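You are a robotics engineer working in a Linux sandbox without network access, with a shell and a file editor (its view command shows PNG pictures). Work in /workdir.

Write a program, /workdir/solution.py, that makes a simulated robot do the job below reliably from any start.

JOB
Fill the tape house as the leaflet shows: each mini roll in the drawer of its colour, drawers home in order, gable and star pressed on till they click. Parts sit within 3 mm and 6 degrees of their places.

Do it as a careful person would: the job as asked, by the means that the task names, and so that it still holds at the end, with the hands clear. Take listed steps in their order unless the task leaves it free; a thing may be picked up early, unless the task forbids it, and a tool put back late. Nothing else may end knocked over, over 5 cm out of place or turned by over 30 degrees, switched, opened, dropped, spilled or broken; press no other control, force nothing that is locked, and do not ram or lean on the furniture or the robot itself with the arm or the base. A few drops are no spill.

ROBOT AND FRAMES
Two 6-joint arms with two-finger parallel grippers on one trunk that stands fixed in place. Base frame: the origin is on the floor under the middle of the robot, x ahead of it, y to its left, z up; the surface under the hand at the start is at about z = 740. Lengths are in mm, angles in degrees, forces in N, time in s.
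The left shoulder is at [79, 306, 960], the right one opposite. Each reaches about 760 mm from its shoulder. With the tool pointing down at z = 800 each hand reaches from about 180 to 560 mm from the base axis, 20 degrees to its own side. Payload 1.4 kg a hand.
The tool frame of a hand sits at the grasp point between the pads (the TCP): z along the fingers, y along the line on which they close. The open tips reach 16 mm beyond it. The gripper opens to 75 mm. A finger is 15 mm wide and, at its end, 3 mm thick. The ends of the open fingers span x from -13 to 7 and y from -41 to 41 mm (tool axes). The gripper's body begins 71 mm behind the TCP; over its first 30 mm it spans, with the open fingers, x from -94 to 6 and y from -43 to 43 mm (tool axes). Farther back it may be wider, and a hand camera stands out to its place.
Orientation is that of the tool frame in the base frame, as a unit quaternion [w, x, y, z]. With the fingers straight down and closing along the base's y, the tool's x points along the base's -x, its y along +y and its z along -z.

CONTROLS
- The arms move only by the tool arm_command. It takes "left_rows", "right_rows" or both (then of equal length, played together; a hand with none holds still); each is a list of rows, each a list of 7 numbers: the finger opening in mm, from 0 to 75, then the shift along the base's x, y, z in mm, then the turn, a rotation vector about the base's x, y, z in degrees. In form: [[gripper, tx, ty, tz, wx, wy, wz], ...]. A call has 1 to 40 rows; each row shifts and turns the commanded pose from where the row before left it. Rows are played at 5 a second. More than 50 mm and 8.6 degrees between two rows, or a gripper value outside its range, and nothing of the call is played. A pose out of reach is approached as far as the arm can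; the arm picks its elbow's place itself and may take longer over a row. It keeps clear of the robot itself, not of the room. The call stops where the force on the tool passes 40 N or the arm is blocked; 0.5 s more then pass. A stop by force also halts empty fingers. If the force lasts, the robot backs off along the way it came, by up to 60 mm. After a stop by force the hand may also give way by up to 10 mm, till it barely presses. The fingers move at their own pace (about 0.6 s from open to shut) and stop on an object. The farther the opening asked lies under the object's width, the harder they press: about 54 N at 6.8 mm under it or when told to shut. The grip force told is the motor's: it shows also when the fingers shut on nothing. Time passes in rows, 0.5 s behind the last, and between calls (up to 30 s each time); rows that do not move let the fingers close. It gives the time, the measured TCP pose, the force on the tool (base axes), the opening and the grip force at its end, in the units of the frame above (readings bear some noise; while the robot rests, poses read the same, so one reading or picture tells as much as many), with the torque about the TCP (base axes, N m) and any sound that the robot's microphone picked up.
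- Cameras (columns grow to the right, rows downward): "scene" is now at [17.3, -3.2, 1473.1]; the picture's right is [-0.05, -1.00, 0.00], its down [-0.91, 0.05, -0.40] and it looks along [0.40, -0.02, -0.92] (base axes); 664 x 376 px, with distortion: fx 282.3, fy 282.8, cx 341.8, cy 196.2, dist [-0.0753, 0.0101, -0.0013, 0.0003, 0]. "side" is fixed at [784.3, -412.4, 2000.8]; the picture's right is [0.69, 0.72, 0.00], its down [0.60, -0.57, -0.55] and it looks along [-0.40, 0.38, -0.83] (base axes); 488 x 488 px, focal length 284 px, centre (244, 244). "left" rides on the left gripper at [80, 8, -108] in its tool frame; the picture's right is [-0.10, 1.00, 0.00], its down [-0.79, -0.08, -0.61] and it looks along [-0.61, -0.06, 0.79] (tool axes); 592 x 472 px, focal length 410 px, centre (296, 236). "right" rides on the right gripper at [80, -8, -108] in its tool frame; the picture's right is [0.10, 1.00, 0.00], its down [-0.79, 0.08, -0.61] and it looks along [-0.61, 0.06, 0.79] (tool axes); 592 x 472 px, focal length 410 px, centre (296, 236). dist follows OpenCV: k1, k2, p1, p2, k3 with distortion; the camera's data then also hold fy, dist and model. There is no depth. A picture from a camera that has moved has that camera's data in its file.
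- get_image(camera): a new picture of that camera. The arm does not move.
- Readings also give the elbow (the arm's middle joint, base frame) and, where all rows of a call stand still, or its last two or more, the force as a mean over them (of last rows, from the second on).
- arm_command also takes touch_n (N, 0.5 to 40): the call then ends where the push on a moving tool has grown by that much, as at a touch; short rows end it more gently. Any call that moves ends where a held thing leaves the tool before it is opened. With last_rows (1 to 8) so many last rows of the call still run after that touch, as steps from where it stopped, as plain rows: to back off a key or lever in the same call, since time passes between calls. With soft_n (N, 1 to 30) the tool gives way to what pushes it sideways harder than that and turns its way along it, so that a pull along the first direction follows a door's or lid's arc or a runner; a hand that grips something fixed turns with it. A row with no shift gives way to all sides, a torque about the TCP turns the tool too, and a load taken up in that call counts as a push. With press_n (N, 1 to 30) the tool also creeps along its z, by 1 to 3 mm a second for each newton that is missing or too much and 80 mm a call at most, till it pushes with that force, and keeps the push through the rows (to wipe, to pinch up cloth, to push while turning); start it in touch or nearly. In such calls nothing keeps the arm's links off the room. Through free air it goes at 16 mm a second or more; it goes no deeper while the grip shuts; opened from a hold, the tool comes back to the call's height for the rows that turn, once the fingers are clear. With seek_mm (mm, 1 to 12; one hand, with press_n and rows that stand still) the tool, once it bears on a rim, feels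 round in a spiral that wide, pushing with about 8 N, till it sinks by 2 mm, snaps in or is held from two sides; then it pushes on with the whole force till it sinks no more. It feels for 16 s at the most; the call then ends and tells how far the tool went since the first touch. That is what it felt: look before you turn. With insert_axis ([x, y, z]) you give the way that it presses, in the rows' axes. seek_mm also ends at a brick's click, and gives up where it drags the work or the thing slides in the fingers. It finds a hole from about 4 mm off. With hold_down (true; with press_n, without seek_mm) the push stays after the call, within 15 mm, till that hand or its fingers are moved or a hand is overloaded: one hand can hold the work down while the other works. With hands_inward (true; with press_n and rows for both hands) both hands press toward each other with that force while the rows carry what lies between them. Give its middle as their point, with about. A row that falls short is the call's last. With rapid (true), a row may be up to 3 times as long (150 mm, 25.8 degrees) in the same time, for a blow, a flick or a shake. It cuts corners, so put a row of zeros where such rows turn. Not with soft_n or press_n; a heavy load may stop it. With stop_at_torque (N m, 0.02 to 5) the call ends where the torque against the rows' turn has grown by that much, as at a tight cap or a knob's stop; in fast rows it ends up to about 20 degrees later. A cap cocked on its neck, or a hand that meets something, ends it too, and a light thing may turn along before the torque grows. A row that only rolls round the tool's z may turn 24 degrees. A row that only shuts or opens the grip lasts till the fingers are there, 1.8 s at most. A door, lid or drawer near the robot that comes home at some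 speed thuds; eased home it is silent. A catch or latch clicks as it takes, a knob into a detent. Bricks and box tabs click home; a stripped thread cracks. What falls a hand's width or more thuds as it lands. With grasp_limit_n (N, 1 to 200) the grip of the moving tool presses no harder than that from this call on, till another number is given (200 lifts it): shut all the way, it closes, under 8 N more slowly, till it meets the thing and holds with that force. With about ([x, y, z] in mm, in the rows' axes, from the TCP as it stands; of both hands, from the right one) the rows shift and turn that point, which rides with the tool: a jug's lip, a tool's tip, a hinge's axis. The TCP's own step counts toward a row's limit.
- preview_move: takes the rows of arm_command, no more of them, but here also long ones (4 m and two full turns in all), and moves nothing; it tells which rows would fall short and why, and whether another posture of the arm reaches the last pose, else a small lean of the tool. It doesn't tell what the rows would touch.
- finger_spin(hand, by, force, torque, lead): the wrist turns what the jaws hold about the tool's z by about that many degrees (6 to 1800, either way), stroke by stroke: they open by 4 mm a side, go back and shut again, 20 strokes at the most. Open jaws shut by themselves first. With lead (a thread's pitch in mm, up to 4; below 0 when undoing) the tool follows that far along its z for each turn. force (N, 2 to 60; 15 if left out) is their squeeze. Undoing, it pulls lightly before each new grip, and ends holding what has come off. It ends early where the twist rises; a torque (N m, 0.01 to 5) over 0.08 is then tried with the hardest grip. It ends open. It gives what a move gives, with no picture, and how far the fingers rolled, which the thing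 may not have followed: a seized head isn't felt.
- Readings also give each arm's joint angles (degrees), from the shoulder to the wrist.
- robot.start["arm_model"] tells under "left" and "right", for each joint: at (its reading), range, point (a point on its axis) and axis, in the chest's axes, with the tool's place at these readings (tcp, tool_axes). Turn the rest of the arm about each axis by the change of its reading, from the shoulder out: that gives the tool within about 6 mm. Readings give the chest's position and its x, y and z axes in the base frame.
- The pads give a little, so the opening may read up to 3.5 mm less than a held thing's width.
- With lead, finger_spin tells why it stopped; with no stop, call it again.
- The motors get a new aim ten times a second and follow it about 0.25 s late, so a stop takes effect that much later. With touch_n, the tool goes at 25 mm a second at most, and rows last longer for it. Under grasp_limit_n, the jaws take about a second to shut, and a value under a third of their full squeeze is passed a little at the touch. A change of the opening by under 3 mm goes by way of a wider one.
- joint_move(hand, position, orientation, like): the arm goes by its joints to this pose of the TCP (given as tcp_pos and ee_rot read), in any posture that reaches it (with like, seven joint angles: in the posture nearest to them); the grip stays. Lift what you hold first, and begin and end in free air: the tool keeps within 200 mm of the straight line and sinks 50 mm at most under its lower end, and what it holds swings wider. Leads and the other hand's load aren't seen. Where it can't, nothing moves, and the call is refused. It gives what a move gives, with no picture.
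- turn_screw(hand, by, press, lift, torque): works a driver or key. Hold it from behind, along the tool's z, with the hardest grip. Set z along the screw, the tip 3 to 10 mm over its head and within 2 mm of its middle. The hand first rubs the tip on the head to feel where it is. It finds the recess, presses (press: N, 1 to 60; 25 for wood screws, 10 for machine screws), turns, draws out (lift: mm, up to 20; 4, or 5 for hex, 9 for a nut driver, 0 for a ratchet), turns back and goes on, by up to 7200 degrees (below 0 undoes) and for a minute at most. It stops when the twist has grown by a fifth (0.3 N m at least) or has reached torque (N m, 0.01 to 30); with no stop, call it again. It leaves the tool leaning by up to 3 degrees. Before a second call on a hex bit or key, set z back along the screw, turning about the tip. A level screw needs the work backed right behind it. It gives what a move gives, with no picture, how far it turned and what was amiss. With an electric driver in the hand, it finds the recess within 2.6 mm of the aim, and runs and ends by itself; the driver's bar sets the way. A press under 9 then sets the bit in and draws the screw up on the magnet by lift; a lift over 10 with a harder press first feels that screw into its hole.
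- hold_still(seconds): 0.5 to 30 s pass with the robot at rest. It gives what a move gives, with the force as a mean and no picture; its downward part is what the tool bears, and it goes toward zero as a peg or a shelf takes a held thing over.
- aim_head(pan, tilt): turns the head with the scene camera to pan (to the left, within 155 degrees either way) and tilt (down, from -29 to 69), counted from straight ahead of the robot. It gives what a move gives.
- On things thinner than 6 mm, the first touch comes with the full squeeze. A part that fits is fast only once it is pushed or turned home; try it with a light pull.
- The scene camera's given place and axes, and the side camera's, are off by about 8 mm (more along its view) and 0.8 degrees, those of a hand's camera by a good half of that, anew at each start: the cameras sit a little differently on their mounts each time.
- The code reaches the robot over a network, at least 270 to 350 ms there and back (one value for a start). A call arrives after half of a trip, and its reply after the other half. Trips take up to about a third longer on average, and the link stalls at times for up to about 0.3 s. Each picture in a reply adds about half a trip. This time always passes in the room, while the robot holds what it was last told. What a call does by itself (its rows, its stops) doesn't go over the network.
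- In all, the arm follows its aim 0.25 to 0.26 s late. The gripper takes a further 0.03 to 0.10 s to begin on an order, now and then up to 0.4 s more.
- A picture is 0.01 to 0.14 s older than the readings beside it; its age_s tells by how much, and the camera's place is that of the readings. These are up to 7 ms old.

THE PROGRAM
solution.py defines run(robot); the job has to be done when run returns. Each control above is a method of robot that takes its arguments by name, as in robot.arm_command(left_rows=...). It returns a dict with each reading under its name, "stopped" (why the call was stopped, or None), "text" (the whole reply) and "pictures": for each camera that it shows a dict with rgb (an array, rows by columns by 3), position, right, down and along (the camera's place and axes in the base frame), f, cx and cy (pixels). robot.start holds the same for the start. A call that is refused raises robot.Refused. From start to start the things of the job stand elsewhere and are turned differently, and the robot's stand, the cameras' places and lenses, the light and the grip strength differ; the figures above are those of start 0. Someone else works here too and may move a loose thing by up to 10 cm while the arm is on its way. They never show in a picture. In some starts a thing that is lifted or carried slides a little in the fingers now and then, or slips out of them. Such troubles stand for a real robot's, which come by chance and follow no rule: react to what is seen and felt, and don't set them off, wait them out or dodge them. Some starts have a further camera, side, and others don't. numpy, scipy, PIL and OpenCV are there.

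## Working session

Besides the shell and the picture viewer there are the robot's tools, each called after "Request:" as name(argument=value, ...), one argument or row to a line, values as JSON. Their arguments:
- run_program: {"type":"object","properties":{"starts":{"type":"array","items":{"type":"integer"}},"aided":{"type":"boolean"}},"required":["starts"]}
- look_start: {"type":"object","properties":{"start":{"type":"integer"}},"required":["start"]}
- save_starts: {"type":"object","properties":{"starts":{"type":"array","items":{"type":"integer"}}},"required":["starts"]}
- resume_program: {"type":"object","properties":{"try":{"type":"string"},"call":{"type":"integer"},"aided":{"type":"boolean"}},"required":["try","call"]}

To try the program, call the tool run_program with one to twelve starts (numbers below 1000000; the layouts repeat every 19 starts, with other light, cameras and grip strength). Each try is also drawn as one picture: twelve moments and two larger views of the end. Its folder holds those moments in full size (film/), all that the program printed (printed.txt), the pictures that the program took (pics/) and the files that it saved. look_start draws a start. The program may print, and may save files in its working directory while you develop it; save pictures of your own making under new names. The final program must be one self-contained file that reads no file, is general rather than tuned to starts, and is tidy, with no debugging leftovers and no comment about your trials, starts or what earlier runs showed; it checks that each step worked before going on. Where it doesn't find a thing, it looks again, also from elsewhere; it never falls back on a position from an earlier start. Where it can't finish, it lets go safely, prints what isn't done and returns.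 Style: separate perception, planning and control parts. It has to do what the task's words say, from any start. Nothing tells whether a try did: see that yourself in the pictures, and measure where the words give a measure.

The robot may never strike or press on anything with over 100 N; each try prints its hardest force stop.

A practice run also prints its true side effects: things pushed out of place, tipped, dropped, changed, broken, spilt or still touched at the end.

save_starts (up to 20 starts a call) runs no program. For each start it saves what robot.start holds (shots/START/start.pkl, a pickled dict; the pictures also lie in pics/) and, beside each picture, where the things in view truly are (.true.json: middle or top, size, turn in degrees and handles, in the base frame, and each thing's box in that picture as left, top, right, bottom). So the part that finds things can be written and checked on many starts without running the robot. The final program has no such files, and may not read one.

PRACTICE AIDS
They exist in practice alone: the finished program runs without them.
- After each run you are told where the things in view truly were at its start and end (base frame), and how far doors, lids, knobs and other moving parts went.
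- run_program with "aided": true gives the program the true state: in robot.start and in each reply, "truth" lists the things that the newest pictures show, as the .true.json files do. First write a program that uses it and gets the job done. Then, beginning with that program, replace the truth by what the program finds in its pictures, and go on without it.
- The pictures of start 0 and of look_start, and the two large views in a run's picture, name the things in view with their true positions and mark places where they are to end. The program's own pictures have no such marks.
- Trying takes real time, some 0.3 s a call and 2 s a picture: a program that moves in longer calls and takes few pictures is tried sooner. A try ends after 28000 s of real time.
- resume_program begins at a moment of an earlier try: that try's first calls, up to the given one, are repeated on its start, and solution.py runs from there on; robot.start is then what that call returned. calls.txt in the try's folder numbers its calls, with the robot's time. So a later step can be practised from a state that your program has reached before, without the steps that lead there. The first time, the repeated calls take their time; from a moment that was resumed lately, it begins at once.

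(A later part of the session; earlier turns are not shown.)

```bash
cd /workdir/dev; cat src/50_world*
```

```text
# =============================================================================
# Perception: the things on the table, followed from picture to picture
# =============================================================================

LEAST_SUPPORT = {ROLL: 0.52, DRAWER: 0.46, HOUSE: 0.48, FULL_HOLDER: 0.5, FULL_BLOCK: 0.4, LEAFLET: 0.75,
                 HOLDER: 0.4, BLOCK: 0.4, GABLE: 0.4, STAR: 0.4}
LOST = 5  # A thing that has been missed so often is looked for.
TABLE_SPOTS = box(np.arange(240, 830, 25), np.arange(-725, 726, 25), [TABLE + 12])


class View:
    """A picture, the arm that took it, and the things that have been recognised in it."""

    def __init__(self, world, arm, picture):
        self.world, self.arm, self.picture = world, arm, picture
        self.found = []

    def hands(self):
        back = inverse(self.arm.camera)
        return [part for arm in self.world.arms for part in hand_parts(back @ arm.pose, arm.opening)]

    def screens(self, but=()):
        back = inverse(self.arm.camera)
        return self.hands() + [(thing.shape, back @ thing.pose) for thing in self.world.things
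                               if thing not in but and not thing.missed]

    def guess(self, thing):
        return inverse(self.arm.camera) @ thing.pose

    def rates(self, thing):
        """A thing's step in its own frame, as the camera sees it, for a unit of each unknown."""
        return step_map(inverse(thing.pose)) @ (thing.rates() - self.arm.rates() - self.arm.mount_rates())

    def doubt(self, thing):
        return self.world.estimate.doubt(self.rates(thing))

    def measurement(self, thing, sighting):
        rates, miss, noise = sighting.measurement(self.guess(thing))
        return rates @ self.rates(thing), miss, noise

    def coverage(self, thing):
        """About how many pixels of a thing's edges lie in the picture."""
        points = carry(self.guess(thing), thing.shape.points[::3])
        inside = self.picture.sees(points, ()) & (points[:, 2] < SIGHT + 100)
        return thing.shape.solids.radius * (inside * self.picture.focal / points[:, 2]).mean()

    def white(self):
        """The tint of the table, which is nearly grey."""
        points = carry(inverse(self.arm.camera), TABLE_SPOTS)
        points = points[self.picture.sees(points, self.screens())]
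        colours = self.picture.at(self.picture.rgb, self.picture.pixels(points)) if len(points) else np.zeros((0, 3))
        colours = colours[colours.max(axis=1) < 250]
        return np.median(-np.diff(np.log(colours + 8.0)), axis=0) if len(colours) > 10 else np.zeros(2)


class World:
    """Keeps the list of things, and brings it up to date with each picture."""

    def __init__(self):
        self.estimate = Estimate()
        self.arms, self.things, self.spare_slots = [], [], []
        self.unseen = np.ones(len(TABLE_SPOTS))
        self.rims = {}

    def create(self, shape):
        slot = self.spare_slots.pop() if self.spare_slots else self.estimate.add(np.zeros(6), np.zeros(6))
        self.things.append(Thing(shape, self.estimate, slot))
        return self.things[-1]

    def remove(self, thing):
        for borne in self.borne_by(thing):
            self.remove(borne)
        self.things.remove(thing)
        self.spare_slots.append(thing.slot)

    def borne_by(self, bearer):
        return [thing for thing in self.things if thing.bearer is bearer]

    def family(self, thing):
        """A thing and all that it bears."""
        return [thing, *(member for borne in self.borne_by(thing) for member in self.family(borne))]

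    def shows(self, thing):
        """Whether the last picture showed a thing, or else the part that stands in it."""
        return any(member.sighting for member in (self.family(thing) if thing.shape in (HOLDER, BLOCK) else [thing]))

    def sought_as(self, thing):
        """The shape by which a thing is found anew."""
        full = [shape for shape, (stand, _, _) in STANDS.items() if stand is thing.shape]
        return full[0] if full and self.borne_by(thing) else thing.shape

    def of(self, shape):
        return [thing for thing in self.things if thing.shape is shape]

    def observe(self, arm, picture, wanted=()):
        """Follows the known things in a picture, and searches it for missed things and for the wanted shapes."""
        view = View(self, arm, picture)
        arm.forget_wander()
        for thing in self.things:
            thing.sighting = None
        sizes = {thing: view.coverage(thing) * (0.3 if thing.shape in SMALL and thing.root.shape is HOUSE else 1)
                 for thing in self.things}
        for thing in sorted(self.things, key=sizes.get, reverse=True)[:10]:
            if sizes[thing] > 3:
                self.follow(view, thing)
        missed = [self.sought_as(thing) for thing in self.things if thing.missed and not thing.bearer]
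        for shape in FINDERS:
            if shape in (*wanted, *missed):
                self.discover(view, shape)
        if wanted and not any(thing.name for thing in self.things):
            self.note_rim(view)
        if wanted:
            points = carry(inverse(arm.camera), TABLE_SPOTS)
            self.unseen *= 1 - 0.8 * plainness(points) * covered(picture, points, view.screens())
        for thing in list(self.things):
            if thing in self.things and not (thing.name or thing.bearer) and thing.missed >= min(3, thing.seen):
                self.remove(thing)
        return view

    def note_rim(self, view):
        side = view.arm.chain.side
        rim = find_rim(view.picture, view.arm.camera, view.picture.silhouettes(view.hands(), 12), side)
        if rim[0] > max(4.0, 0.7 * self.rims.get(side, [0])[0]):
            self.rims[side] = rim

    def inside_rims(self, points):
        """How far points are from the table's sides, beyond which there may be walls."""
        ways = [side * (offset + slant * points[..., 0] - points[..., 1])
                for side, (_, offset, slant) in self.rims.items()]
        return np.min(ways + [np.full(points.shape[:-1], 1000.0)], axis=0)

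    def calibrate(self, arm, picture):
        """Learns how the camera sits on its mount, from where the empty fingers show."""
        shape = joined(*((FINGERS[side], shift(y=side * arm.opening / 2)) for side in FINGERS))
        rates = -step_map(inverse(arm.pose)) @ arm.mount_rates()
        guess = inverse(arm.mount)
        sighting = Sighting(picture, shape, guess, self.estimate.doubt(rates), ())
        if sighting.support > 0.4:
            own, miss, noise = sighting.measurement(guess)
            self.estimate.absorb(own @ rates, miss, noise)
        return sighting.support > 0.4

    def follow(self, view, thing):
        shape = self.sought_as(thing)
        guess, doubt = view.guess(thing), view.doubt(thing)
        screens = view.screens(but=self.family(thing) if shape in STANDS else [thing])
        if np.trace(doubt[:2, :2]) > 14.0 ** 2:
            return
        sighting = Sighting(view.picture, shape, guess, doubt, screens)
        if sighting.share < 0.18 and len(sighting.shown) < (30 if thing.bearer else 70):
            return
        least = LEAST_SUPPORT[shape]
        plain = (sighting.share > 0.45 or len(sighting.shown) > 150) and sighting.distance < 0.85 * SIGHT
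        if (plain or thing.root in self.arms) and sighting.support < least + 0.15:
            second = Sighting(view.picture, shape, guess, doubt + np.diag(thing.apparent(thing.play) ** 2), screens)
            if second.support > max(least, sighting.support + 0.1):
                sighting = second
                thing.loosen(thing.play)
        lopsided = sighting.balance < 0.4 * least and (thing.shape in SMALL or sighting.support < least + 0.05)
        if sighting.support < (least - 0.12 if plain or thing.root in self.arms else least) or lopsided:
            thing.missed += plain
            return
        if thing.shape is HOUSE and not thing.name:
            twin = Sighting(view.picture, HOUSE, FINDERS[HOUSE].twins(sighting.pose)[1], doubt, screens)
            if twin.support * twin.evidence > 1.1 * sighting.support * sighting.evidence:
                return self.remove(thing)
        if self.estimate.surprise(*view.measurement(thing, sighting)) > 30:
            if not plain and thing.root not in self.arms:
                return
            self.estimate.loosen(view.arm.slot[ArmModel.WANDER], 2 * ArmModel.WANDER_SPREAD)
            thing.loosen(thing.play / 4 + floating(0.3, 0.3) * bool(thing.bearer))
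        self.accept(view, thing, sighting)

    def accept(self, view, thing, sighting):
        self.estimate.absorb(*view.measurement(thing, sighting))
        thing.sighting, thing.seen, thing.missed = sighting, thing.seen + 1, 0
        view.found.append(thing)
        if thing.bearer or thing.shape not in SMALL:
            return
        colour = sighting.colour()
        if colour is not None and sighting.share > 0.4:
            thing.tints.append(-np.diff(colour) - view.white)
        if thing.shape is DRAWER:
            thing.knob_votes += sighting.knob_votes()
            thing.spin(90 * thing.knob_votes.argmax())

    def discover(self, view, shape):
        finder, picture = FINDERS[shape], view.picture
        hidden = picture.silhouettes(view.hands(), 12)
        hidden |= picture.silhouettes([(thing.shape, view.guess(thing)) for thing in view.found], 2)
        back = inverse(view.arm.camera)
        for candidate in back @ np.reshape(finder.candidates(picture, view.arm.camera, hidden), (-1, 4, 4)):
            place = self.on_table(view.arm.camera, candidate, finder)
            if any(overlapping(shape, place, other.shape, other.pose) for other in view.found):
                continue
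            thing = self.create(shape)
            sighting = self.first_sighting(view, thing, place, finder)
            if sighting is None:
                self.remove(thing)
                continue
            self.accept(view, thing, sighting)
            if shape in STANDS:
                thing.shape, part, seat = STANDS[shape]
                view.found.append(self.create(part))
                view.found[-1].put(thing, seat, floating(0.3, 0.3), floating(0.5, 1.0))
            self.identify(view, thing)
            if shape not in SMALL:
                break

    @staticmethod
    def on_table(camera, seen, finder):
        """The pose on the table that shows its outline where a pose in the camera's frame does."""
        place = camera @ seen @ finder.middle
        ray = carry(place, (0, 0, finder.level)) - camera[:3, 3]
        spot = camera[:3, 3] + ray * (TABLE + finder.level - camera[2, 3]) / ray[2]
        return upright(*spot[:2], TABLE, yaw_of(place)) @ inverse(finder.middle)

    def first_sighting(self, view, thing, place, finder):
        """Fits a newly created thing near a candidate's place; None unless it plainly is there."""
        shape, tries = thing.shape, []
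        screens = view.hands() + [(other.shape, view.guess(other)) for other in self.things if other is not thing
                                  and not other.missed and (other in view.found or other.shape is not shape)]
        loose = sliding(150.0, 0.0 if shape is ROLL else 0.5 * finder.yaws[1])
        known = [yaw_of(other.pose) for other in self.things if other.name and self.sought_as(other) is shape]
        twins = sorted(finder.twins(place), key=lambda twin: abs(wrap(yaw_of(twin) - (known or [0.0])[0])))
        for twin in twins[:1 + (shape is HOUSE)]:
            thing.put(None, twin, loose)
            doubt, guess = view.doubt(thing), view.guess(thing)
            middle = finder.middle @ shift(z=finder.level)
            ray = (guess @ middle)[:3, 3] @ guess[:3, :3]
            across = np.linalg.svd(ray[None])[2][1:] @ step_map(inverse(middle))[:3]
            noise = ((2.0 if shape is FULL_HOLDER else 0.8) * finder.cell) ** 2 * np.eye(2)
            doubt -= doubt @ across.T @ np.linalg.solve(across @ doubt @ across.T + noise, across @ doubt)
            tries.append((Sighting(view.picture, shape, guess, doubt, screens), twin))
        sighting, twin = max(tries, key=lambda one: one[0].support * one[0].evidence)
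        least = LEAST_SUPPORT[shape] + 0.7 * max(0.0, 0.55 - sighting.share)
        if sighting.support < least or sighting.balance < 0.7 * least or sighting.share < 0.3:
            return None
        thing.put(None, self.on_table(view.arm.camera, sighting.pose, finder), loose * (1, 1, 1, 1, 1, 3))
        return sighting if self.estimate.surprise(*view.measurement(thing, sighting)) < 25 else None

    def identify(self, view, new):
        """If a discovered thing is one that is already listed, that one takes its place."""
        others = sorted((thing for thing in self.of(new.shape) if thing is not new),
                        key=lambda thing: gap(thing.pose, new.pose))
        old = next((thing for thing in others if thing.colour == new.colour
                    or gap(thing.pose, new.pose) < 22 and not thing.bearer), None)
        if old is None and (new.colour or new.shape not in SMALL) and not any(thing.name for thing in others):
            return
        if old and old not in view.found and old.root not in self.arms:
            same = self.merge(old, new)
            if same or old.missed or not old.name or not old.bearer and gap(old.pose, new.pose) < 130:
                old.slot, new.slot = new.slot, old.slot
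                old.bearer, old.seat, old.play, old.knob_votes = None, new.seat, new.play, new.knob_votes
                old.sighting, old.seen, old.missed = new.sighting, old.seen * same + 1, 0
                old.tints = old.tints * same + new.tints
                view.found.append(old)
        self.remove(new)
        view.found[:] = [thing for thing in view.found if thing in self.things]

    def merge(self, old, new):
        """Takes two things as standing at the same place, if that is believable."""
        rates = (step_map(pose(-new.pose[:3, 3])) @ (new.rates() - old.rates()))[:2]
        measurement = rates, (old.pose - new.pose)[:2, 3], 1.5 ** 2 * np.eye(2)
        if old.bearer or self.estimate.surprise(*measurement) > 16:
            return False
        self.estimate.absorb(*measurement)
        new.knob_votes += np.roll(old.knob_votes, -round((yaw_of(new.pose) - yaw_of(old.pose)) / 90))
        if new.shape is DRAWER:
            new.spin(90 * new.knob_votes.argmax())
        return True

    def coloured(self, shape):
        """The surest thing of a shape for each colour that has been found."""
        return {thing.colour: thing for thing in sorted(self.of(shape), key=lambda thing: thing.seen)}


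def plainness(points):
    """How well small things can be made out at points in a camera's frame, from 0 to 1."""
    return (2.0 - points[..., 2] / (0.5 * SIGHT)).clip(0, 1)


def covered(picture, points, screens):
    """Which spots on the table a picture shows, with some room around them."""
    pixels = picture.pixels(points)
    margin = 30 * picture.focal / points[:, 2:].clip(20)
    inside = ((pixels > margin) & (pixels < picture.size - margin)).all(axis=1)
    return inside & picture.sees(points, screens)


def overlapping(shape, place, other_shape, other_place):
    """Whether two things could not both stand where they do."""
    points = carry(inverse(other_place) @ place, shape.skin)
    return other_shape.bulk.distance(points).min() < -5.0
```

```bash
cd /workdir/dev; python3 n6.py 4 10; sed -n 1,400p src/60_routes.py | head -120
```

```text
left 12 4 [(7, 0), (15, 0), (27, 0), (38, 0)]
right 12 3 [(15, 0), (27, 0), (38, 0)]
left 230 36 [(24, 0), (33, 0), (44, 0), (57, 0), (64, 0), (64, 0), (73, 0), (73, 0)]
right 230 0 []
{'house': array([40., 40., 40., 40., 40., 40., 40., 40., 40.]), 'leaflet': array([23., 40., 40., 40., 40., 40., 40., 40., 40.]), "gable's rest": array([-6., -7., -8., -8., -8., -8., -8., -8., -8.]), 'gable': array([-0., -8., -7., -7., -8., -7., -7., -8., -6.]), "star's block": array([40., 40., 40., 40., 40., 40., 40., 40., 40.]), 'star': array([40., 40., 40., 40., 40., 40., 40., 40., 40.])} 138.1439129094298
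left 12 4 [(7, 0), (15, 0), (27, 0), (38, 0)]
right 12 3 [(15, 0), (27, 0), (38, 0)]
left 250 26 [(24, 0), (33, 0), (44, 0), (57, 0), (64, 0), (73, 0), (73, 0), (84, 0)]
right 250 0 []
{"star's block": array([40., 40., 40., 40., 40., 40., 40., 40., 40.]), 'star': array([40., 40., 40., 40., 40., 40., 40., 40., 40.]), 'leaflet': array([23., 40., 40., 40., 40., 40., 40., 40., 40.]), "gable's rest": array([-6., -7., -8., -8., -8., -8., -8., -8., -8.]), 'gable': array([-0., -8., -7., -7., -8., -7., -7., -8., -6.]), 'house': array([40., 40., 40., 40., 40., 40., 40., 40., 40.])} 132.8022272046037
# =============================================================================
# Planning: room around the arm, and routes through it
# =============================================================================

def balls(points, radius):
    return np.c_[points, np.full(len(points), radius)]


FINGER_BALLS = np.vstack([balls(finger.skin, 0.0) for finger in FINGERS.values()])
BODY_BALLS = np.vstack([balls(box(np.linspace(-82, -6, 5), np.linspace(-44, 44, 6), (-78, -92)), 13.0),
                        balls(box([-44], [0], (-115, -140, -165)), 42.0), balls(box((0, 25, 50), [0], [-122]), 15.0),
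                        balls(box((76, 86), (-8, 8), (-106, -118)), 14.0)])
FINGER_SIDES = np.repeat(list(FINGERS), [len(finger.skin) for finger in FINGERS.values()])
FAR = 40.0
# The robot's body, as the height and the front of a low part and a high part.
TRUNK = ((860.0, 170.0), (1000.0, 90.0))


def placed(things):
    """Things as obstacles: shapes with poses."""
    return [(thing.shape, thing.pose) for thing in things]


def skin_of(things, frame):
    """Points all over some things, in a frame."""
    return np.vstack([np.zeros((0, 3)), *(carry(inverse(frame) @ thing.pose, thing.shape.skin) for thing in things)])


def room_among(obstacles, points, radii=0.0):
    """For each row of points, the least distance of their balls from any obstacle."""
    radii = np.broadcast_to(radii, points.shape[1])
    room = np.full(len(points), FAR)
    low, high = points.min(axis=1) - radii.max(), points.max(axis=1) + radii.max()
    for shape, place in obstacles:
        corners = carry(place, box(*shape.bulk.bounds.T))
        bottom, top = corners.min(axis=0) - 0.7 * FAR, corners.max(axis=0) + 0.7 * FAR
        rows = np.flatnonzero(((low < top) & (high > bottom)).all(axis=1))
        near = points[rows]
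        row, column = np.nonzero(((near + radii[:, None] > bottom) & (near - radii[:, None] < top)).all(axis=2))
        if len(row):
            gaps = shape.bulk.distance(carry(inverse(place), near[row, column])) - radii[column]
            np.minimum.at(room, rows[row], gaps)
    return room


class Space:
    """The room that an arm, and what it holds, has among the things.

    A wall may stand at the table's rim, unless the arm already is beyond it.
    """

    def __init__(self, world, arm, ignore=(), with_other_hand=False):
        self.world, self.arm = world, arm
        load = skin_of([thing for thing in world.things if thing.root is arm and thing not in ignore], arm.pose)
        self.carried = np.vstack([FINGER_BALLS, BODY_BALLS, balls(load, 0.0)])
        self.obstacles = placed(thing for thing in world.things if thing.root is not arm and thing not in ignore)
        self.obstacles += [part for other in world.arms if with_other_hand and other is not arm
                           for part in hand_parts(other.pose, other.opening)]
        points, radii = self.balls(arm.pose[None], arm.joints[None], np.array([arm.opening]))
        self.beyond_rim = max(RIM_WIDTH, (radii - world.inside_rims(points)).max() + 3.0)

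    def balls(self, tools, joints, openings):
        """The centres of the balls that fill the load, the hand and the forearm, and their radii."""
        frames = self.arm.frames(joints)
        hand = carry(tools, self.carried[:, :3])
        hand[:, :len(FINGER_SIDES)] += FINGER_SIDES[:, None] * (tools[:, :3, 1] * openings[:, None] / 2)[:, None]
        links = [carry(frames[2], box([FOREARM[0] / 2], [0], (0, 65, 130, 195))),
                 carry(frames[3], [(0, 0, 0), (0, 0, 50)])]
        return np.concatenate([hand, *links], axis=1), np.r_[self.carried[:, 3], np.full(6, 45.0)]

    def room(self, tools, openings, least_slack=1.5):
        """The room at each tool pose: below zero in a collision or out of reach."""
        joints = self.arm.solve(tools)
        room = np.full(len(tools), -50.0)
        able = slack(joints) > least_slack
        if able.any():
            points, radii = self.balls(tools[able], joints[able], np.broadcast_to(openings, len(tools))[able])
            inside = self.world.inside_rims(points) + self.beyond_rim - radii
            as_read = carry(self.arm.chain.tool(joints[able]), BODY_BALLS[:, :3])
            ahead = [np.maximum(as_read[..., 2] - top, as_read[..., 0] - front) for top, front in TRUNK]
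            room[able] = np.min([room_among(self.obstacles, points, radii), inside.min(axis=1),
                                 (np.min(ahead, axis=0) - BODY_BALLS[:, 3]).min(axis=1) + 5.0,
                                 (points[..., 2] - radii).min(axis=1) - TABLE], axis=0)
        return room

    def blind(self, tools):
        """Whether the house stands between the camera and the fingers at each tool pose."""
        sight = np.linspace(self.arm.mount[:3, 3], (0, 0, 10), 12)[:-3]
        return room_among([part for part in self.obstacles if part[0] is HOUSE], carry(tools, sight)) < 8


def to_polar(arm, tool):
    """A tool pose as bearing, radius and height from the shoulder's axis, twist, and two angles of swing."""
    x, y, _ = tool[:3, 3] - arm.chain.shoulder
    bearing = math.degrees(math.atan2(y, x))
    hand = turn("z", -bearing) @ tool @ FINGERS_DOWN
    twist = yaw_of(hand)
    return np.r_[bearing, math.hypot(x, y), tool[2, 3], twist, turn_vector((turn("z", -twist) @ hand)[:3, :3])[:2]]


def from_polar(arm, polar):
    bearing, radius, height, twist = polar.T[:4]
    swing = identities([len(polar)])
    swing[:, :3, :3] = Rotation.from_rotvec(np.c_[polar[:, 4:], np.zeros(len(polar))], degrees=True).as_matrix()
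    return upright(*arm.chain.shoulder[:2], height, bearing) @ upright(radius, 0, 0, twist) @ swing @ FINGERS_DOWN


POLAR_SCALE = np.array([7.5, 1.0, 1.0, 3.0, 4.0, 4.0])


def route(space, start, goal, opening, wanted_room=12.0):
    """Tool poses that lead from start to goal clear of all things, low where possible; None if there is no way."""
    arm = space.arm
    ends = np.array([to_polar(arm, start), to_polar(arm, goal)])
    lifts, pulls = grid((0, 30, 65, 100, 150, 210), (0, 70, 160))
    detours = np.c_[np.zeros(len(lifts)), -pulls, lifts, np.zeros((len(lifts), 3))][1:]
    nodes = np.vstack([ends, *(end + detours for end in ends)])
    nodes = np.vstack([nodes, *(np.c_[nodes[2:, :3], np.tile(end[3:], (len(nodes) - 2, 1))] for end in ends)])
    nodes = nodes[np.sort(np.unique(np.c_[nodes, np.arange(len(nodes)) == 1].round(), axis=0, return_index=True)[1])]
    least_slack = min(1.5, slack(arm.solve(start)) - 1.0)
```

```bash
cd /workdir/dev; sed -i 's/\[(round(c),round(g.yaw_of(x.displacement))) for c,x in r\[:8\]\]/[(round(c),x.width,round(g.yaw_of(x.displacement))) for c,x in r[:40]]/' n6.py; python3 n6.py 4 10 | grep "^left 2"; cat > n7.py <<'E'
import mock,types,numpy as np,sys
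for L in range(19):
    G=mock.build(L,'e16.py');g=types.SimpleNamespace(**G)
    W=g.World();A=[g.Arm(None,h,W) for h in('left','right')];K=g.survey(W)
    f=lambda t:'(%4.0f %4.0f %4.0f)'%(*t.pose[:2,3],g.yaw_of(t.pose))
    print(L,'house',f(K[g.HOUSE]),'holder',f(K[g.HOLDER]),'block',f(K[g.BLOCK]),'leaflet',f(K[g.LEAFLET]) if g.LEAFLET in K else None)
E
python3 n7.py
```

```text
left 230 36 [(24, 0.0, 0), (33, 0.0, 0), (44, 0.0, 0), (57, 0.0, 0), (64, 0.0, 0), (64, 0.0, 0), (73, 0.0, 0), (73, 0.0, 0), (82, 0.0, 0), (82, 0.0, 0), (82, 0.0, 0), (84, 0.0, 0), (84, 0.0, 0), (91, 0.0, 0), (91, 0.0, 0), (91, 0.0, 0), (97, 0.0, 0), (97, 0.0, 0), (102, 0.0, 0), (102, 0.0, 0), (102, 0.0, 0), (103, 16.0, -36), (109, 16.0, -36), (110, 16.0, -36), (112, 16.0, -47), (112, 16.0, -36), (115, 0.0, 0), (115, 0.0, 0), (115, 0.0, 0), (116, 16.0, 27), (116, 16.0, -47), (122, 16.0, -47), (125, 16.0, -47), (127, 16.0, -36), (129, 16.0, -47), (135, 16.0, -47)]
left 250 26 [(24, 0.0, 0), (33, 0.0, 0), (44, 0.0, 0), (57, 0.0, 0), (64, 0.0, 0), (73, 0.0, 0), (73, 0.0, 0), (84, 0.0, 0), (84, 0.0, 0), (91, 0.0, 0), (91, 0.0, 0), (91, 0.0, 0), (97, 0.0, 0), (97, 0.0, 0), (98, 0.0, 0), (102, 0.0, 0), (102, 0.0, 0), (102, 0.0, 0), (115, 0.0, 0), (115, 0.0, 0), (115, 0.0, 0), (116, 0.0, 0), (124, 0.0, 0), (125, 16.0, -47), (129, 16.0, -47), (135, 16.0, -47)]
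0 house ( 427 -157  -82) holder ( 667  203    2) block ( 642 -317  168) leaflet ( 737  -62   -2)
1 house ( 492  -51   -1) holder ( 631  245   -2) block ( 557 -329  157) leaflet ( 722  -99   -1)
2 house ( 453  -87   -1) holder ( 655  200   -1) block ( 632 -294   27) leaflet ( 708  -72    0)
3 house ( 439  -16   91) holder ( 618  304    4) block ( 590 -187   29) leaflet ( 735  -84   -0)
4 house ( 633  -65 -180) holder ( 667  266   -2) block ( 658 -284   -2) leaflet ( 723  -49    1)
5 house ( 511  -49    6) holder ( 659  250    0) block ( 722 -311  165) leaflet ( 728  -11   -4)
6 house ( 481   77  117) holder ( 748  411  -24) block ( 612  -57    4) leaflet ( 774   59    1)
7 house ( 494 -158    6) holder ( 669  114    1) block ( 527 -328   -4) leaflet ( 738 -147    2)
8 house ( 435  -40 -118) holder ( 635  266    1) block ( 533 -301   25) leaflet ( 706  -18   -4)
9 house ( 431  -33  -88) holder ( 646  257   -3) block ( 547 -203    7) leaflet ( 738  -54    1)
10 house ( 416   13 -173) holder ( 694  371    0) block ( 706 -223    8) leaflet ( 757   45    2)
11 house ( 520  -98    2) holder ( 661  213   -0) block ( 665 -272   30) leaflet ( 726 -113    1)
12 house ( 516  -23    2) holder ( 647  275    6) block ( 622 -341    5) leaflet ( 723    0   -1)
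13 house ( 609   54 -175) holder ( 616  382    3) block ( 673  -82   29) leaflet ( 735   55   -1)
14 house ( 487  -46   -0) holder ( 644  253   -0) block ( 535 -353  150) leaflet ( 695   -0   -0)
15 house ( 406  -10 -151) holder ( 622  283  -12) block ( 564 -348   16) leaflet ( 725  -55   -2)
16 house ( 470   38   -0) holder ( 596  412    2) block ( 571 -127   -2) leaflet ( 706   16   -0)
17 house ( 486   83   -4) holder ( 635  301    0) block ( 590 -309  156) leaflet ( 713   -1    3)
18 house ( 492  -98   22) holder ( 702  273   27) block ( 639 -273   10) leaflet ( 704 -111   -1)
```

```bash
cd /workdir/dev; ./e <<'E'
cut('64','    goals_of = {id(grasp): goals for grasp, goals in choices}','            strains = [strain(arm, partway',
'''    scores_of = {key: score(goals) for key, goals in {id(goals): goals for _, goals in choices}.items()}
    goals_of = {id(grasp): goals for grasp, goals in choices if scores_of[id(goals)].min() < now - least_gain}
    grasps = [grasp for grasp, _ in choices if id(grasp) in goals_of and fits(place, place @ grasp.displacement)]
    options = []
    for arm in world.arms:
        for cost, grasp in takeable(world, arm, place, grasps, ignored + family * (thing.shape in SMALL))[:40]:
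            goals = goals_of[id(grasp)]
            scores = scores_of[id(goals)]
''')
sub('64','''    skin, now = skin_of(family, thing.pose), score(thing.pose[None])[0]
    needed = min(6.0, room_among(fixed, carry(thing.pose[None], skin))[0] - 1.0)''','''    place, skin, now = thing.pose, skin_of(family, thing.pose), score(thing.pose[None])[0]
    needed = min(6.0, room_among(fixed, carry(place[None], skin))[0] - 1.0)''')
sub('64','    moves, place = [], thing.pose\n    options.sort','    moves = []\n    options.sort')
sub('64','''[strain(arm, partway(thing.pose @ grasp.displacement, goals, share) @ grasp.seat)''','''[strain(arm, partway(place @ grasp.displacement, goals, share) @ grasp.seat)''')
E
sed -n '/^def plan_slide/,/^def hooks/p' src/64_moves.py; sh n4.sh 4 10 18 8
```

```text
def plan_slide(world, thing, choices, score, least_gain, ignore=()):
    """The slide over the table that lowers a score most, or None. Choices are grasps, each with its goals.

    Small parts that can be lifted away do not bar a slide; they are listed as its blockers.
    """
    family = world.family(thing)
    loose = [other for other in world.things if other.root is other and other.shape in SMALL and other is not thing
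             and gap(other.pose, thing.pose) < 400 and graspable(world, other)]
    ignored = [member for other in (*loose, *ignore) for member in world.family(other)]
    fixed = placed(other for other in world.things if other not in ignored + family)
    place, skin, now = thing.pose, skin_of(family, thing.pose), score(thing.pose[None])[0]
    needed = min(6.0, room_among(fixed, carry(place[None], skin))[0] - 1.0)

    @functools.cache
    def clear_between(*ends):
        points = carry(sweep(thing.shape, *(np.frombuffer(end).reshape(4, 4) for end in ends)), skin)
        return room_among(fixed, points).min() > needed and world.inside_rims(points).min() > 0

    def fits(start, goal):
        return clear_between(start.tobytes(), goal.tobytes())

    scores_of = {key: score(goals) for key, goals in {id(goals): goals for _, goals in choices}.items()}
    goals_of = {id(grasp): goals for grasp, goals in choices if scores_of[id(goals)].min() < now - least_gain}
    grasps = [grasp for grasp, _ in choices if id(grasp) in goals_of and fits(place, place @ grasp.displacement)]
    options = []
    for arm in world.arms:
        for cost, grasp in takeable(world, arm, place, grasps, ignored + family * (thing.shape in SMALL))[:40]:
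            goals = goals_of[id(grasp)]
            scores = scores_of[id(goals)]
            strains = [strain(arm, partway(place @ grasp.displacement, goals, share) @ grasp.seat)
                       for share in (0.25, 0.5, 1.0)]
            totals = np.where(scores < now - least_gain, scores + (cost + np.max(strains, axis=0)) / 3, np.inf)
            options += [Move(total, arm, grasp, goal) for total, goal in zip(totals, goals) if np.isfinite(total)]
    moves = []
    options.sort(key=lambda move: move.cost)
    for move in itertools.islice((move for move in options if fits(place @ move.grasp.displacement, move.goal)), 150):
        poses, tools = course(thing, move)
        tools = np.vstack([tools, shift(z=move.grasp.lift) @ tools[-1:]])
        space = Space(world, move.arm, ignored + family)
        if space.room(tools, move.grasp.opening).min() > 2.0 and np.ptp(np.diff(move.arm.solve(tools), axis=0)) < 90:
            hand = space.balls(tools, move.arm.solve(tools), np.full(len(tools), move.grasp.opening))
            blockers = tuple(other for other in loose if room_among(placed([other]), *hand).min() < 4
                             or room_among([(thing.shape, p) for p in poses], skin_of([other], np.eye(4))[None]) < 7)
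            moves.append(move._replace(cost=move.cost + 25.0 * len(blockers), blockers=blockers))
        if len(moves) > 10:
            break
    return min(moves, key=lambda move: move.cost, default=None)


def hooks(world, thing):
4 H c45 w16 tilt54 tw-36@-6 -> [557. 356.] yaw-2|pick gable (w16 tilt20)|H c38 w60 tilt0 -> [557. 266.] yaw-2|H c8 w0 tilt30 -> [667. 266.] yaw-1|pick right star (w46 tilt30)|2 !!0  []|
10 H c54 w16 tilt54 tw-47@-6 -> [544. 371.] yaw0|pick gable (w16 tilt20)|H c12 w0 tilt38 -> [694. 371.] yaw0|pick right star (w46 tilt48)|2 !!0  []|
18 H c38 w16 tilt54 tw18@46 -> [562. 273.] yaw27|pick gable (w16 tilt20)|H c35 w60 tilt25 -> [632. 238.] yaw27|!! there is no way to put the H back|!! there is no way to put the H back|1 !!2 TROUBLE there is no way to put the H back |
8 H c34 w16 tilt47 tw27@6 -> [565. 266.] yaw16|pick gable (w16 tilt20)|H c19 w0 tilt30 -> [615. 270.] yaw0|pick right star (w46 tilt30)|2 !!0  []|
```

```bash
cd /workdir/dev; ./e <<'E'
cut('64','def pushes(thing):','def shoves(',
'''def pushes(thing):
    """Ways to push a long thing, each with its goals: straight on by its middle, or swung by one end."""
    front, back = thing.shape.bulk.bounds[:, 0]
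    for face, end in zip(*grid((0, 180), (0, 1, -1))):
        middle = shift((front + back) / 2) @ turn("z", face)
        swung = shift(y=-end * 70.0) @ turn("z", -end * np.arange(10.0, 66.0, 5.0)) @ shift(y=end * 70.0)
        goals = thing.pose @ middle @ (swung if end else shift(np.arange(10.0, 170.0, 10.0))) @ inverse(middle)
        for yaw, tilt in zip(*grid((-35, 0, 35), (30, 38, 46, 52, 57))):
            tip = (front - back) / 2 - 15.0 * math.cos(math.radians(tilt)) + 3.0, end * 100, 4.0
            cost = 40.0 * abs(end) + tilt_cost(tilt) + abs(yaw) / 2
            yield Grasp(middle @ fingertip(tip, yaw, tilt), 0.0, 30.0, cost, middle @ shift(-11) @ inverse(middle)), goals


''')
sub('64','''With no width, the fingers push or hook the thing, spread as given.''','''With no width, the shut fingers push or hook the thing.''')
sub('64','''    spread: float = 0.0
''','')
sub('64','''if self.width else self.spread''','''if self.width else 0.0''')
E
sh n4.sh 2>&1 | cut -c1-330
```

```text
0 H c38 w16 tilt54 tw27@6 -> [587. 253.] yaw17|pick gable (w16 tilt30)|H c36 w60 tilt25 -> [588. 201.] yaw1|H c12 w0 tilt30 -> [668. 206.] yaw2|pick right star (w46 tilt30)|2 !!0  []|
1 H c32 w16 tilt35 tw36@5 -> [561. 245.] yaw13|pick gable (w16 tilt20)|H c39 w0 tilt30 -> [579. 245.] yaw-2|H c11 w0 tilt30 -> [629. 243.] yaw-2|pick right star (w46 tilt30)|2 !!0  []|
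2 H c38 w16 tilt47 tw27@-12 -> [575. 200.] yaw14|pick gable (w16 tilt20)|H c36 w60 tilt25 -> [576. 198.] yaw-1|H c12 w0 tilt30 -> [655. 196.] yaw-1|pick right star (w46 tilt30)|2 !!0  []|
3 H c27 w16 tilt35 tw27@5 -> [548. 304.] yaw4|pick gable (w16 tilt20)|H c13 w0 tilt30 -> [617. 309.] yaw4|pick right star (w46 tilt30)|2 !!0  []|
4 H c45 w16 tilt54 tw-36@-6 -> [557. 356.] yaw-2|pick gable (w16 tilt20)|H c38 w60 tilt0 -> [557. 266.] yaw-2|H c8 w0 tilt30 -> [667. 266.] yaw-1|pick right star (w46 tilt30)|2 !!0  []|
5 H c38 w16 tilt47 tw36@6 -> [579. 250.] yaw15|pick gable (w16 tilt20)|H c32 w60 tilt25 -> [578. 250.] yaw-0|H c9 w0 tilt30 -> [658. 250.] yaw-0|pick right star (w46 tilt48)|2 !!0  []|
6 H c205 w16 tilt54 tw-36@-46 -> [598. 376.] yaw-9|H c19 w16 tilt35 -> [528. 378.] yaw6|pick gable (w16 tilt20)|H c59 w60 tilt45 -> [678. 446.] yaw-24|!! the arm finds no clear way|H c59 w60 tilt45 -> [678. 446.] yaw-24|!! the arm finds no clear way|1 !!2 TROUBLE the arm finds no clear way |
7 H c40 w16 tilt54 tw27@6 -> [559. 149.] yaw16|pick gable (w16 tilt20)|H c57 w60 tilt45 -> [639. 114.] yaw16|H c36 w0 tilt30 -> [657. 119.] yaw1|pick right star (w46 tilt30)|2 !!0  []|
8 H c34 w16 tilt47 tw27@6 -> [565. 266.] yaw16|pick gable (w16 tilt20)|H c28 w60 tilt0 -> [565. 266.] yaw1|!! there is no way to put the H back|!! there is no way to put the H back|1 !!2 TROUBLE there is no way to put the H back |
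9 H c38 w16 tilt47 tw36@6 -> [576. 257.] yaw12|pick gable (w16 tilt20)|H c30 w60 tilt0 -> [576. 257.] yaw-3|!! there is no way to put the H back|!! there is no way to put the H back|1 !!2 TROUBLE there is no way to put the H back |
10 H c54 w16 tilt54 tw-47@-6 -> [544. 371.] yaw0|pick gable (w16 tilt20)|H c12 w0 tilt38 -> [694. 371.] yaw0|pick right star (w46 tilt48)|2 !!0  []|
11 H c40 w16 tilt47 tw36@6 -> [551. 213.] yaw15|pick gable (w16 tilt20)|H c59 w60 tilt0 -> [591. 213.] yaw15|H c41 w0 tilt30 -> [609. 217.] yaw-0|H c13 w0 tilt30 -> [659. 217.] yaw-0|pick right star (w46 tilt40)|2 !!0  []|
12 H c36 w16 tilt47 tw27@-12 -> [567. 225.] yaw6|pick gable (w16 tilt30)|H c38 w60 tilt0 -> [568. 275.] yaw6|H c17 w0 tilt30 -> [647. 283.] yaw6|pick right star (w46 tilt30)|2 !!0  []|
13 H c29 w16 tilt35 tw-27@13 -> [546. 382.] yaw3|pick gable (w16 tilt20)|H c12 w0 tilt30 -> [616. 386.] yaw3|pick right star (w46 tilt48)|2 !!0  []|
14 H c37 w16 tilt47 tw27@-12 -> [564. 203.] yaw-0|pick gable (w16 tilt20)|H c27 w60 tilt0 -> [564. 253.] yaw-0|!! there is no way to put the H back|!! there is no way to put the H back|1 !!2 TROUBLE there is no way to put the H back |
15 H c29 w16 tilt35 tw-27@-5 -> [512. 283.] yaw-12|pick gable (w16 tilt20)|H c32 w0 tilt30 -> [620. 261.] yaw-12|pick right star (w46 tilt30)|2 !!0  []|
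16 H c22 w16 tilt35 tw-18@-5 -> [556. 362.] yaw2|pick gable (w16 tilt20)|H c15 w60 tilt0 -> [566. 412.] yaw2|H c10 w0 tilt30 -> [597. 413.] yaw2|pick right star (w46 tilt30)|2 !!0  []|
17 H c38 w16 tilt47 tw36@6 -> [565. 301.] yaw15|pick gable (w16 tilt20)|H c29 w60 tilt0 -> [565. 301.] yaw0|H c9 w0 tilt30 -> [635. 302.] yaw0|pick right star (w46 tilt30)|2 !!0  []|
18 H c38 w16 tilt54 tw18@46 -> [562. 273.] yaw27|pick gable (w16 tilt20)|H c35 w60 tilt25 -> [632. 238.] yaw27|H c22 w0 tilt38 -> [694. 271.] yaw27|pick right star (w46 tilt40)|2 !!0  []|
```

```bash
cd /workdir/dev; sed -n 120,200p src/60_routes.py; cat src/45_estimate.py
```

```text
    least_slack = min(1.5, slack(arm.solve(start)) - 1.0)
    rooms = space.room(from_polar(arm, nodes), opening, least_slack)
    if rooms[1] <= -50:
        return None
    ends_room = rooms[:2].clip(None, wanted_room)
    nodes = nodes[(rooms > wanted_room) | (np.arange(len(nodes)) < 2)]
    lengths = np.linalg.norm((nodes[:, None] - nodes) * POLAR_SCALE, axis=2)
    costs, legs = lengths + 30.0, {}
    while True:
        way = shortest_way(costs)
        if way is None:
            return None
        for a, b in zip(way, way[1:]):
            if (a, b) not in legs:
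                leg = np.linspace(nodes[a], nodes[b], int(lengths[a, b] / 14) + 2)
                from_ends = np.linalg.norm((leg[:, None] - ends) * POLAR_SCALE, axis=2)
                needed = np.where(from_ends < 45, ends_room - 1.0, (ends_room - 1.0).clip(0) + 0.15 * (from_ends - 45))
                legs[a, b] = from_polar(arm, leg)
                if (space.room(legs[a, b], opening, least_slack) < needed.min(axis=1).clip(None, wanted_room))[1:].any():
                    costs[a, b] = np.inf
                    break
        else:
            return np.concatenate([legs[a, b] for a, b in zip(way, way[1:])])


def shortest_way(costs):
    """The cheapest chain of nodes from node 0 to node 1."""
    total, before = np.full(len(costs), np.inf), np.zeros(len(costs), int)
    total[0] = 0.0
    for _ in range(4):
        through = total[:, None] + costs
        better = through.min(axis=0) < total
        total[better], before[better] = through.min(axis=0)[better], through.argmin(axis=0)[better]
    way = [1]
    while np.isfinite(total[1]) and way[0] != 0:
        way.insert(0, before[way[0]])
    return way if way[0] == 0 else None


def best_view(world, weights, highest_only=False):
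    """The arm and tool pose from which the most of the weighted table spots show, and how well each one does."""
    options = []
    wanted = np.flatnonzero(weights > 0.03 * weights.max())
    stations = ((280, 1000), (430, 960), (380, 900), (520, 940), (550, 890))[:2 if highest_only else None]
    bearings, yaws, tilts = grid(np.arange(-42, 43, 14), (-60, -30, 0, 30, 60), (0, 15, 30))
    for arm in world.arms:
        tools = np.concatenate([upright(*arm.chain.shoulder[:2], height, bearings) @ shift(radius)
                                @ pointing(yaws, tilts) for radius, height in stations])
        if arm.chain.side not in world.rims:
            tools = tools[arm.chain.side * (tools[:, 1, 3] - arm.chain.shoulder[1]) < -30]
        tools = tools[Space(world, arm).room(tools, arm.opening) > 25]
        points = carry(inverse(tools @ arm.mount), TABLE_SPOTS[wanted])
        across, down = (points[..., k] / points[..., 2].clip(1) for k in (0, 1))
        inside = (np.abs(across) < 0.62) & (down > -0.48) & (down < np.where(np.abs(across) > 0.3, 0.4, -0.05))
        scores = inside * plainness(points)
        for k in np.argsort(-(scores @ weights[wanted]))[:40]:
            shown = np.zeros(len(weights))
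            shown[wanted] = scores[k]
            for thing in world.things:
                if thing.shape not in SMALL and shown.any():
                    back = inverse(thing.pose)
                    eye = (back @ tools[k] @ arm.mount)[:3, 3]
                    shown[shown > 0] *= ~thing.shape.bulk.hides(carry(back, TABLE_SPOTS[shown > 0]), eye)
            way = np.abs(arm.solve(tools[k]) - arm.joints).max()
            options.append((shown @ weights / (1 + way / 200), arm, tools[k], shown))
    return max(options, key=lambda option: option[0])[1:]
# =============================================================================
# Perception: one estimate of the arms' faults and of where all things are
# =============================================================================

class Estimate:
    """A Gaussian belief about all unknown numbers. A slot is the index array of some of them."""

    def __init__(self):
        self.mean, self.spread = np.zeros(0), np.zeros((0, 0))

    def add(self, mean, deviations):
        slot = len(self.mean) + np.arange(len(mean))
        self.mean = np.r_[self.mean, mean]
        self.spread = np.pad(self.spread, (0, len(mean)))
        self.loosen(slot, deviations)
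        return slot

    def loosen(self, slot, deviations):
        self.spread[slot, slot] += np.square(deviations)

    def fade(self, slot, kept, deviations):
        self.mean[slot] *= kept
        self.spread[slot] *= kept
        self.spread[:, slot] *= kept
        self.loosen(slot, deviations)

    def columns(self, slot, block):
        rates = np.zeros((len(block), len(self.mean)))
        rates[:, slot] = block
        return rates

    def doubt(self, rates):
        return rates @ self.spread @ rates.T

    def surprise(self, rates, miss, noise):
        return miss @ np.linalg.solve(self.doubt(rates) + noise, miss)

    def absorb(self, rates, miss, noise):
        shared = rates @ self.spread
        gain = np.linalg.solve(shared @ rates.T + noise, shared).T
        self.mean += gain @ miss
        self.spread -= gain @ shared
        self.spread = (self.spread + self.spread.T) / 2


def sliding(level, yaw):
    """The deviations of a thing that may have slid over the table."""
    return np.array([level, level, 0.0, 0.0, 0.0, yaw])


def floating(way, angle):
    """The deviations of a thing that may have moved in any way."""
    return np.repeat([way, angle], 3).astype(float)


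class Thing:
    """Something that stands on the table, or whose bearer is another thing or an arm."""

    def __init__(self, shape, estimate, slot):
        self.shape, self.estimate, self.slot = shape, estimate, slot
        self.name = None
        self.play = sliding(4.0, 4.0)
        self.bearer, self.seat = None, np.eye(4)
        self.tints, self.knob_votes = [], np.zeros(4)
        self.sighting = None
        self.seen = self.missed = 0

    def __str__(self):
        return f"{self.colour} {NOUNS[self.shape]}" if self.shape in SMALL else NOUNS[self.shape]

    def put(self, bearer, seat, deviations, play=None):
        """Gives it a new bearer. Its play is how it may move there unnoticed."""
        self.bearer, self.seat = bearer, seat
        self.play = sliding(4.0, 4.0) if play is None else play
        self.estimate.fade(self.slot, 0.0, self.apparent(deviations))

    def put_on_table(self, place, deviations):
        self.put(None, upright(*place[:2, 3], TABLE, yaw_of(place)), deviations)

    def loosen(self, deviations):
        self.estimate.loosen(self.slot, self.apparent(deviations))

    @contextlib.contextmanager
    def supposed(self, place):
        """For planning: lets a thing on the table seem to stand elsewhere for a while."""
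        seat, self.seat = self.seat, place @ inverse(from_step(self.estimate.mean[self.slot]))
        yield
        self.seat = seat

    def apparent(self, deviations):
        """A roll's turn about its axis does not show."""
        return deviations * (1, 1, 1, 1, 1, self.shape is not ROLL)

    def spin(self, angle):
        """Renames the sides of a thing that looks the same when turned by this angle."""
        spun = turn("z", angle)
        change = step_map(inverse(spun))
        self.seat = self.seat @ spun
        self.estimate.mean[self.slot] = change @ self.estimate.mean[self.slot]
        self.estimate.spread[self.slot] = change @ self.estimate.spread[self.slot]
        self.estimate.spread[:, self.slot] = self.estimate.spread[:, self.slot] @ change.T
        self.knob_votes = np.roll(self.knob_votes, -round(angle / 90))

    @property
    def place(self):
        """The pose in the bearer's frame."""
        return self.seat @ from_step(self.estimate.mean[self.slot])

    @property
    def pose(self):
        return self.bearer.pose @ self.place if self.bearer else self.place

    @property
    def root(self):
        """What it moves with: itself, a thing on the table or an arm."""
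        return self.bearer.root if isinstance(self.bearer, Thing) else self.bearer or self

    @property
    def colour(self):
        """The nearest colour, however pale it shows."""
        if self.name in COLOURS or not self.tints:
            return self.name if self.shape in SMALL else None
        tint = np.median(self.tints, axis=0)
        fullness = (TINTS @ tint / (TINTS ** 2).sum(axis=1)).clip(0.45, 1.05)
        return COLOURS[np.linalg.norm(tint - fullness[:, None] * TINTS, axis=1).argmin()]

    def rates(self):
        own = self.estimate.columns(self.slot, step_map(self.pose))
        return own + self.bearer.rates() if self.bearer else own
```

```bash
cd /workdir/dev; ./e <<'E'
sub('64','''    @property
    def opening(self):''','''    @property
    def swivel(self):
        return self.displacement if self.askew else np.eye(4)

    @property
    def opening(self):''')
sub('64','''    gripped = thing.pose @ move.grasp.displacement
    poses = sweep(thing.shape, gripped, move.goal)
    return np.vstack([sweep(thing.shape, thing.pose, gripped), poses]), poses @ move.grasp.seat
''','''    grasp, corners = move.grasp, (thing.pose, thing.pose @ move.grasp.swivel, move.goal)
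    poses = np.vstack([sweep(thing.shape, *ends) for ends in zip(corners, corners[1:])])
    return poses, sweep(thing.shape, thing.pose @ grasp.displacement, move.goal) @ grasp.seat
''')
sub('64','fits(place, place @ grasp.displacement)','fits(place, place @ grasp.swivel)')
sub('64','fits(place @ move.grasp.displacement, move.goal)','fits(place @ move.grasp.swivel, move.goal)')
sub('64','''    costs = strain(space.arm, tools) + 40.0 * space.blind(tools)
''','''    costs = strain(space.arm, tools) + 40.0 * space.blind(tools)
    for mishap in space.arm.mishaps:
        costs += 70.0 * (gap(tools, mishap) < 15) * (np.abs(tools - mishap)[:, :3, :3].max(axis=(1, 2)) < 0.12)
''')
sub('70','''        if tools is None:
''','''        if tools is None:
            self.mishaps.append(goal)
''')
sub('70','''        self.load = self.grasp = None
''','''        self.load = self.grasp = None
        self.mishaps = []  # Tool poses at which something has failed.
''')
sub('75','''        thing.root.missed = LOST
        raise''','''        arm.mishaps.append(arm.pose)
        thing.root.missed = LOST
        raise''')
E
sed -i 's/s.load=s.grasp=None;/s.load=s.grasp=None;s.mishaps=[];/' mock.py; sh n4.sh 6 8 9 14 | cut -c1-400; sed -n '/^class ArmModel/,$p' src/30_kinematics.py
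```

```text
6 H c205 w16 tilt54 tw-36@-46 -> [598. 376.] yaw-9|H c19 w16 tilt35 -> [528. 378.] yaw6|pick gable (w16 tilt20)|H c59 w60 tilt45 -> [678. 446.] yaw-24|!! the arm finds no clear way|H c62 w60 tilt25 -> [638. 446.] yaw-24|H c35 w0 tilt52 -> [739. 401.] yaw-24|house c40 w56 tilt15 -> [416.  22.] yaw0|pick right star (w46 tilt30)|2 !!1  ['!! the arm finds no clear way']|
8 H c34 w16 tilt47 tw27@6 -> [565. 266.] yaw16|pick gable (w16 tilt20)|H c28 w60 tilt0 -> [565. 266.] yaw1|H c9 w0 tilt30 -> [635. 266.] yaw0|pick right star (w46 tilt30)|2 !!0  []|
9 H c38 w16 tilt47 tw36@6 -> [576. 257.] yaw12|pick gable (w16 tilt20)|H c30 w60 tilt0 -> [576. 257.] yaw-3|H c13 w0 tilt30 -> [646. 253.] yaw-3|pick right star (w46 tilt30)|2 !!0  []|
14 H c37 w16 tilt47 tw27@-12 -> [564. 203.] yaw-0|pick gable (w16 tilt20)|H c27 w60 tilt0 -> [564. 253.] yaw-0|H c8 w0 tilt30 -> [644. 253.] yaw-0|pick right star (w46 tilt30)|2 !!0  []|
class ArmModel:
    """Where a hand truly is, given its motors' readings and the faults estimated so far."""

    shape = PALM
    OFFSETS, FLEX, BASE, MOUNT, WANDER = (slice(k, k + 6) for k in range(0, 30, 6))
    EXPECTED = np.r_[np.zeros(6), 0, 0.05, 0.2, 0.35, 0.8, 0, 0, 0, 0, 0, -0.8, 0, np.zeros(12)]
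    WANDER_SPREAD = np.array([0.5, 0.5, 0.5, 0.08, 0.08, 0.08])
    SPREAD = np.r_[1.5, 1.5, 2, 3, 2, 2.5, 0.01, 0.05, 0.15, 0.4, 0.6, 0.01, 10, 10, 10, 0.4, 0.8, 0.1,
                   2.5, 2.5, 5, 0.5, 0.5, 0.5, WANDER_SPREAD]
    BACKLASH = np.array([0.14, 0.04, 0.02, 0.02, 0.06, 0.05])

    def __init__(self, name, chest, estimate):
        self.name = name
        self.chain = Chain(1 if name == "left" else -1, chest)
        self.estimate = estimate
        self.slot = estimate.add(self.EXPECTED, self.SPREAD)
        self.joints = None
        self.heading = np.zeros(6)
        self.travelled = 0.0
        self.opening = MAX_OPENING
        self.known = None, None

    def read(self, joints, opening):
        if self.joints is not None:
            self.heading = (self.heading + (joints - self.joints) / self.BACKLASH).clip(-1, 1)
            self.travelled += np.linalg.norm(joints - self.joints)
        self.joints, self.opening = joints, max(0.0, opening)

    @property
    def faults(self):
        return self.estimate.mean[self.slot]

    @property
    def base(self):
        return pose(self.chain.shoulder) @ from_step(self.faults[self.BASE]) @ pose(-self.chain.shoulder)

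    def bending(self, joints):
        return self.faults[self.OFFSETS] + self.faults[self.FLEX] * self.chain.loads(joints)

    def frames(self, joints, heading=0.0):
        base = self.base
        frames = [base @ f for f in self.chain.frames(joints + self.bending(joints) - self.BACKLASH * heading)]
        frames[-1] = frames[-1] @ from_step(self.faults[self.WANDER])
        return frames

    def solve(self, tool):
        """The readings at which the tool truly has these poses, backlash aside."""
        true = self.chain.solve(inverse(self.base) @ tool @ inverse(from_step(self.faults[self.WANDER])))
        return true - self.bending(true - self.bending(true))

    @property
    def pose(self):
        state = self.joints.tobytes(), self.faults.tobytes()
        if state != self.known[0]:
            self.known = state, self.frames(self.joints, self.heading)[-1]
        return self.known[1]

    @property
    def mount(self):
        return self.chain.mount @ from_step(self.faults[self.MOUNT])

    @property
    def camera(self):
        return self.pose @ self.mount

    def rates(self):
        """The tool's step about the origin for a unit of each unknown."""
        frames = self.frames(self.joints, self.heading)
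        twists = self.chain.twists(frames)
        block = np.hstack([twists, twists * self.chain.loads(self.joints), step_map(pose(self.chain.shoulder)),
                           np.zeros((6, 6)), step_map(frames[-1])])
        return self.estimate.columns(self.slot, block)

    def mount_rates(self):
        """The same for the camera, as far as it does not move with the tool."""
        return self.estimate.columns(self.slot[self.MOUNT], step_map(self.camera))

    def forget_wander(self):
        """What the model leaves unexplained fades as the arm moves on."""
        kept = 0.9 * math.exp(-self.travelled / 40)
        self.estimate.fade(self.slot[self.WANDER], kept, self.WANDER_SPREAD * math.sqrt(1 - kept ** 2))
        self.travelled = 0.0
```

```bash
cd /workdir/dev; cat >> rec.py <<'E'
_wipe=Arm.wipe
def wipe(s,tool,spot,force):
    b=s.pose;r=_wipe(s,tool,spot,force);note('   wipe asked',(tool-b)[:3,3],'went',(s.pose-b)[:3,3],r.get('heard',''));return r
Arm.wipe=wipe
E
sed -i 's/^TRIES=1/TRIES=2/' e16.py; sh mk.sh e16.py; cat mk.sh
```

```text
cd /workdir; (for f in dev/src/*.py; do cat $f; echo; echo; done; for f in rec.py "$@"; do cat dev/$f; done) > solution.py; python3 -c "import solution" && rm -rf __pycache__
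```

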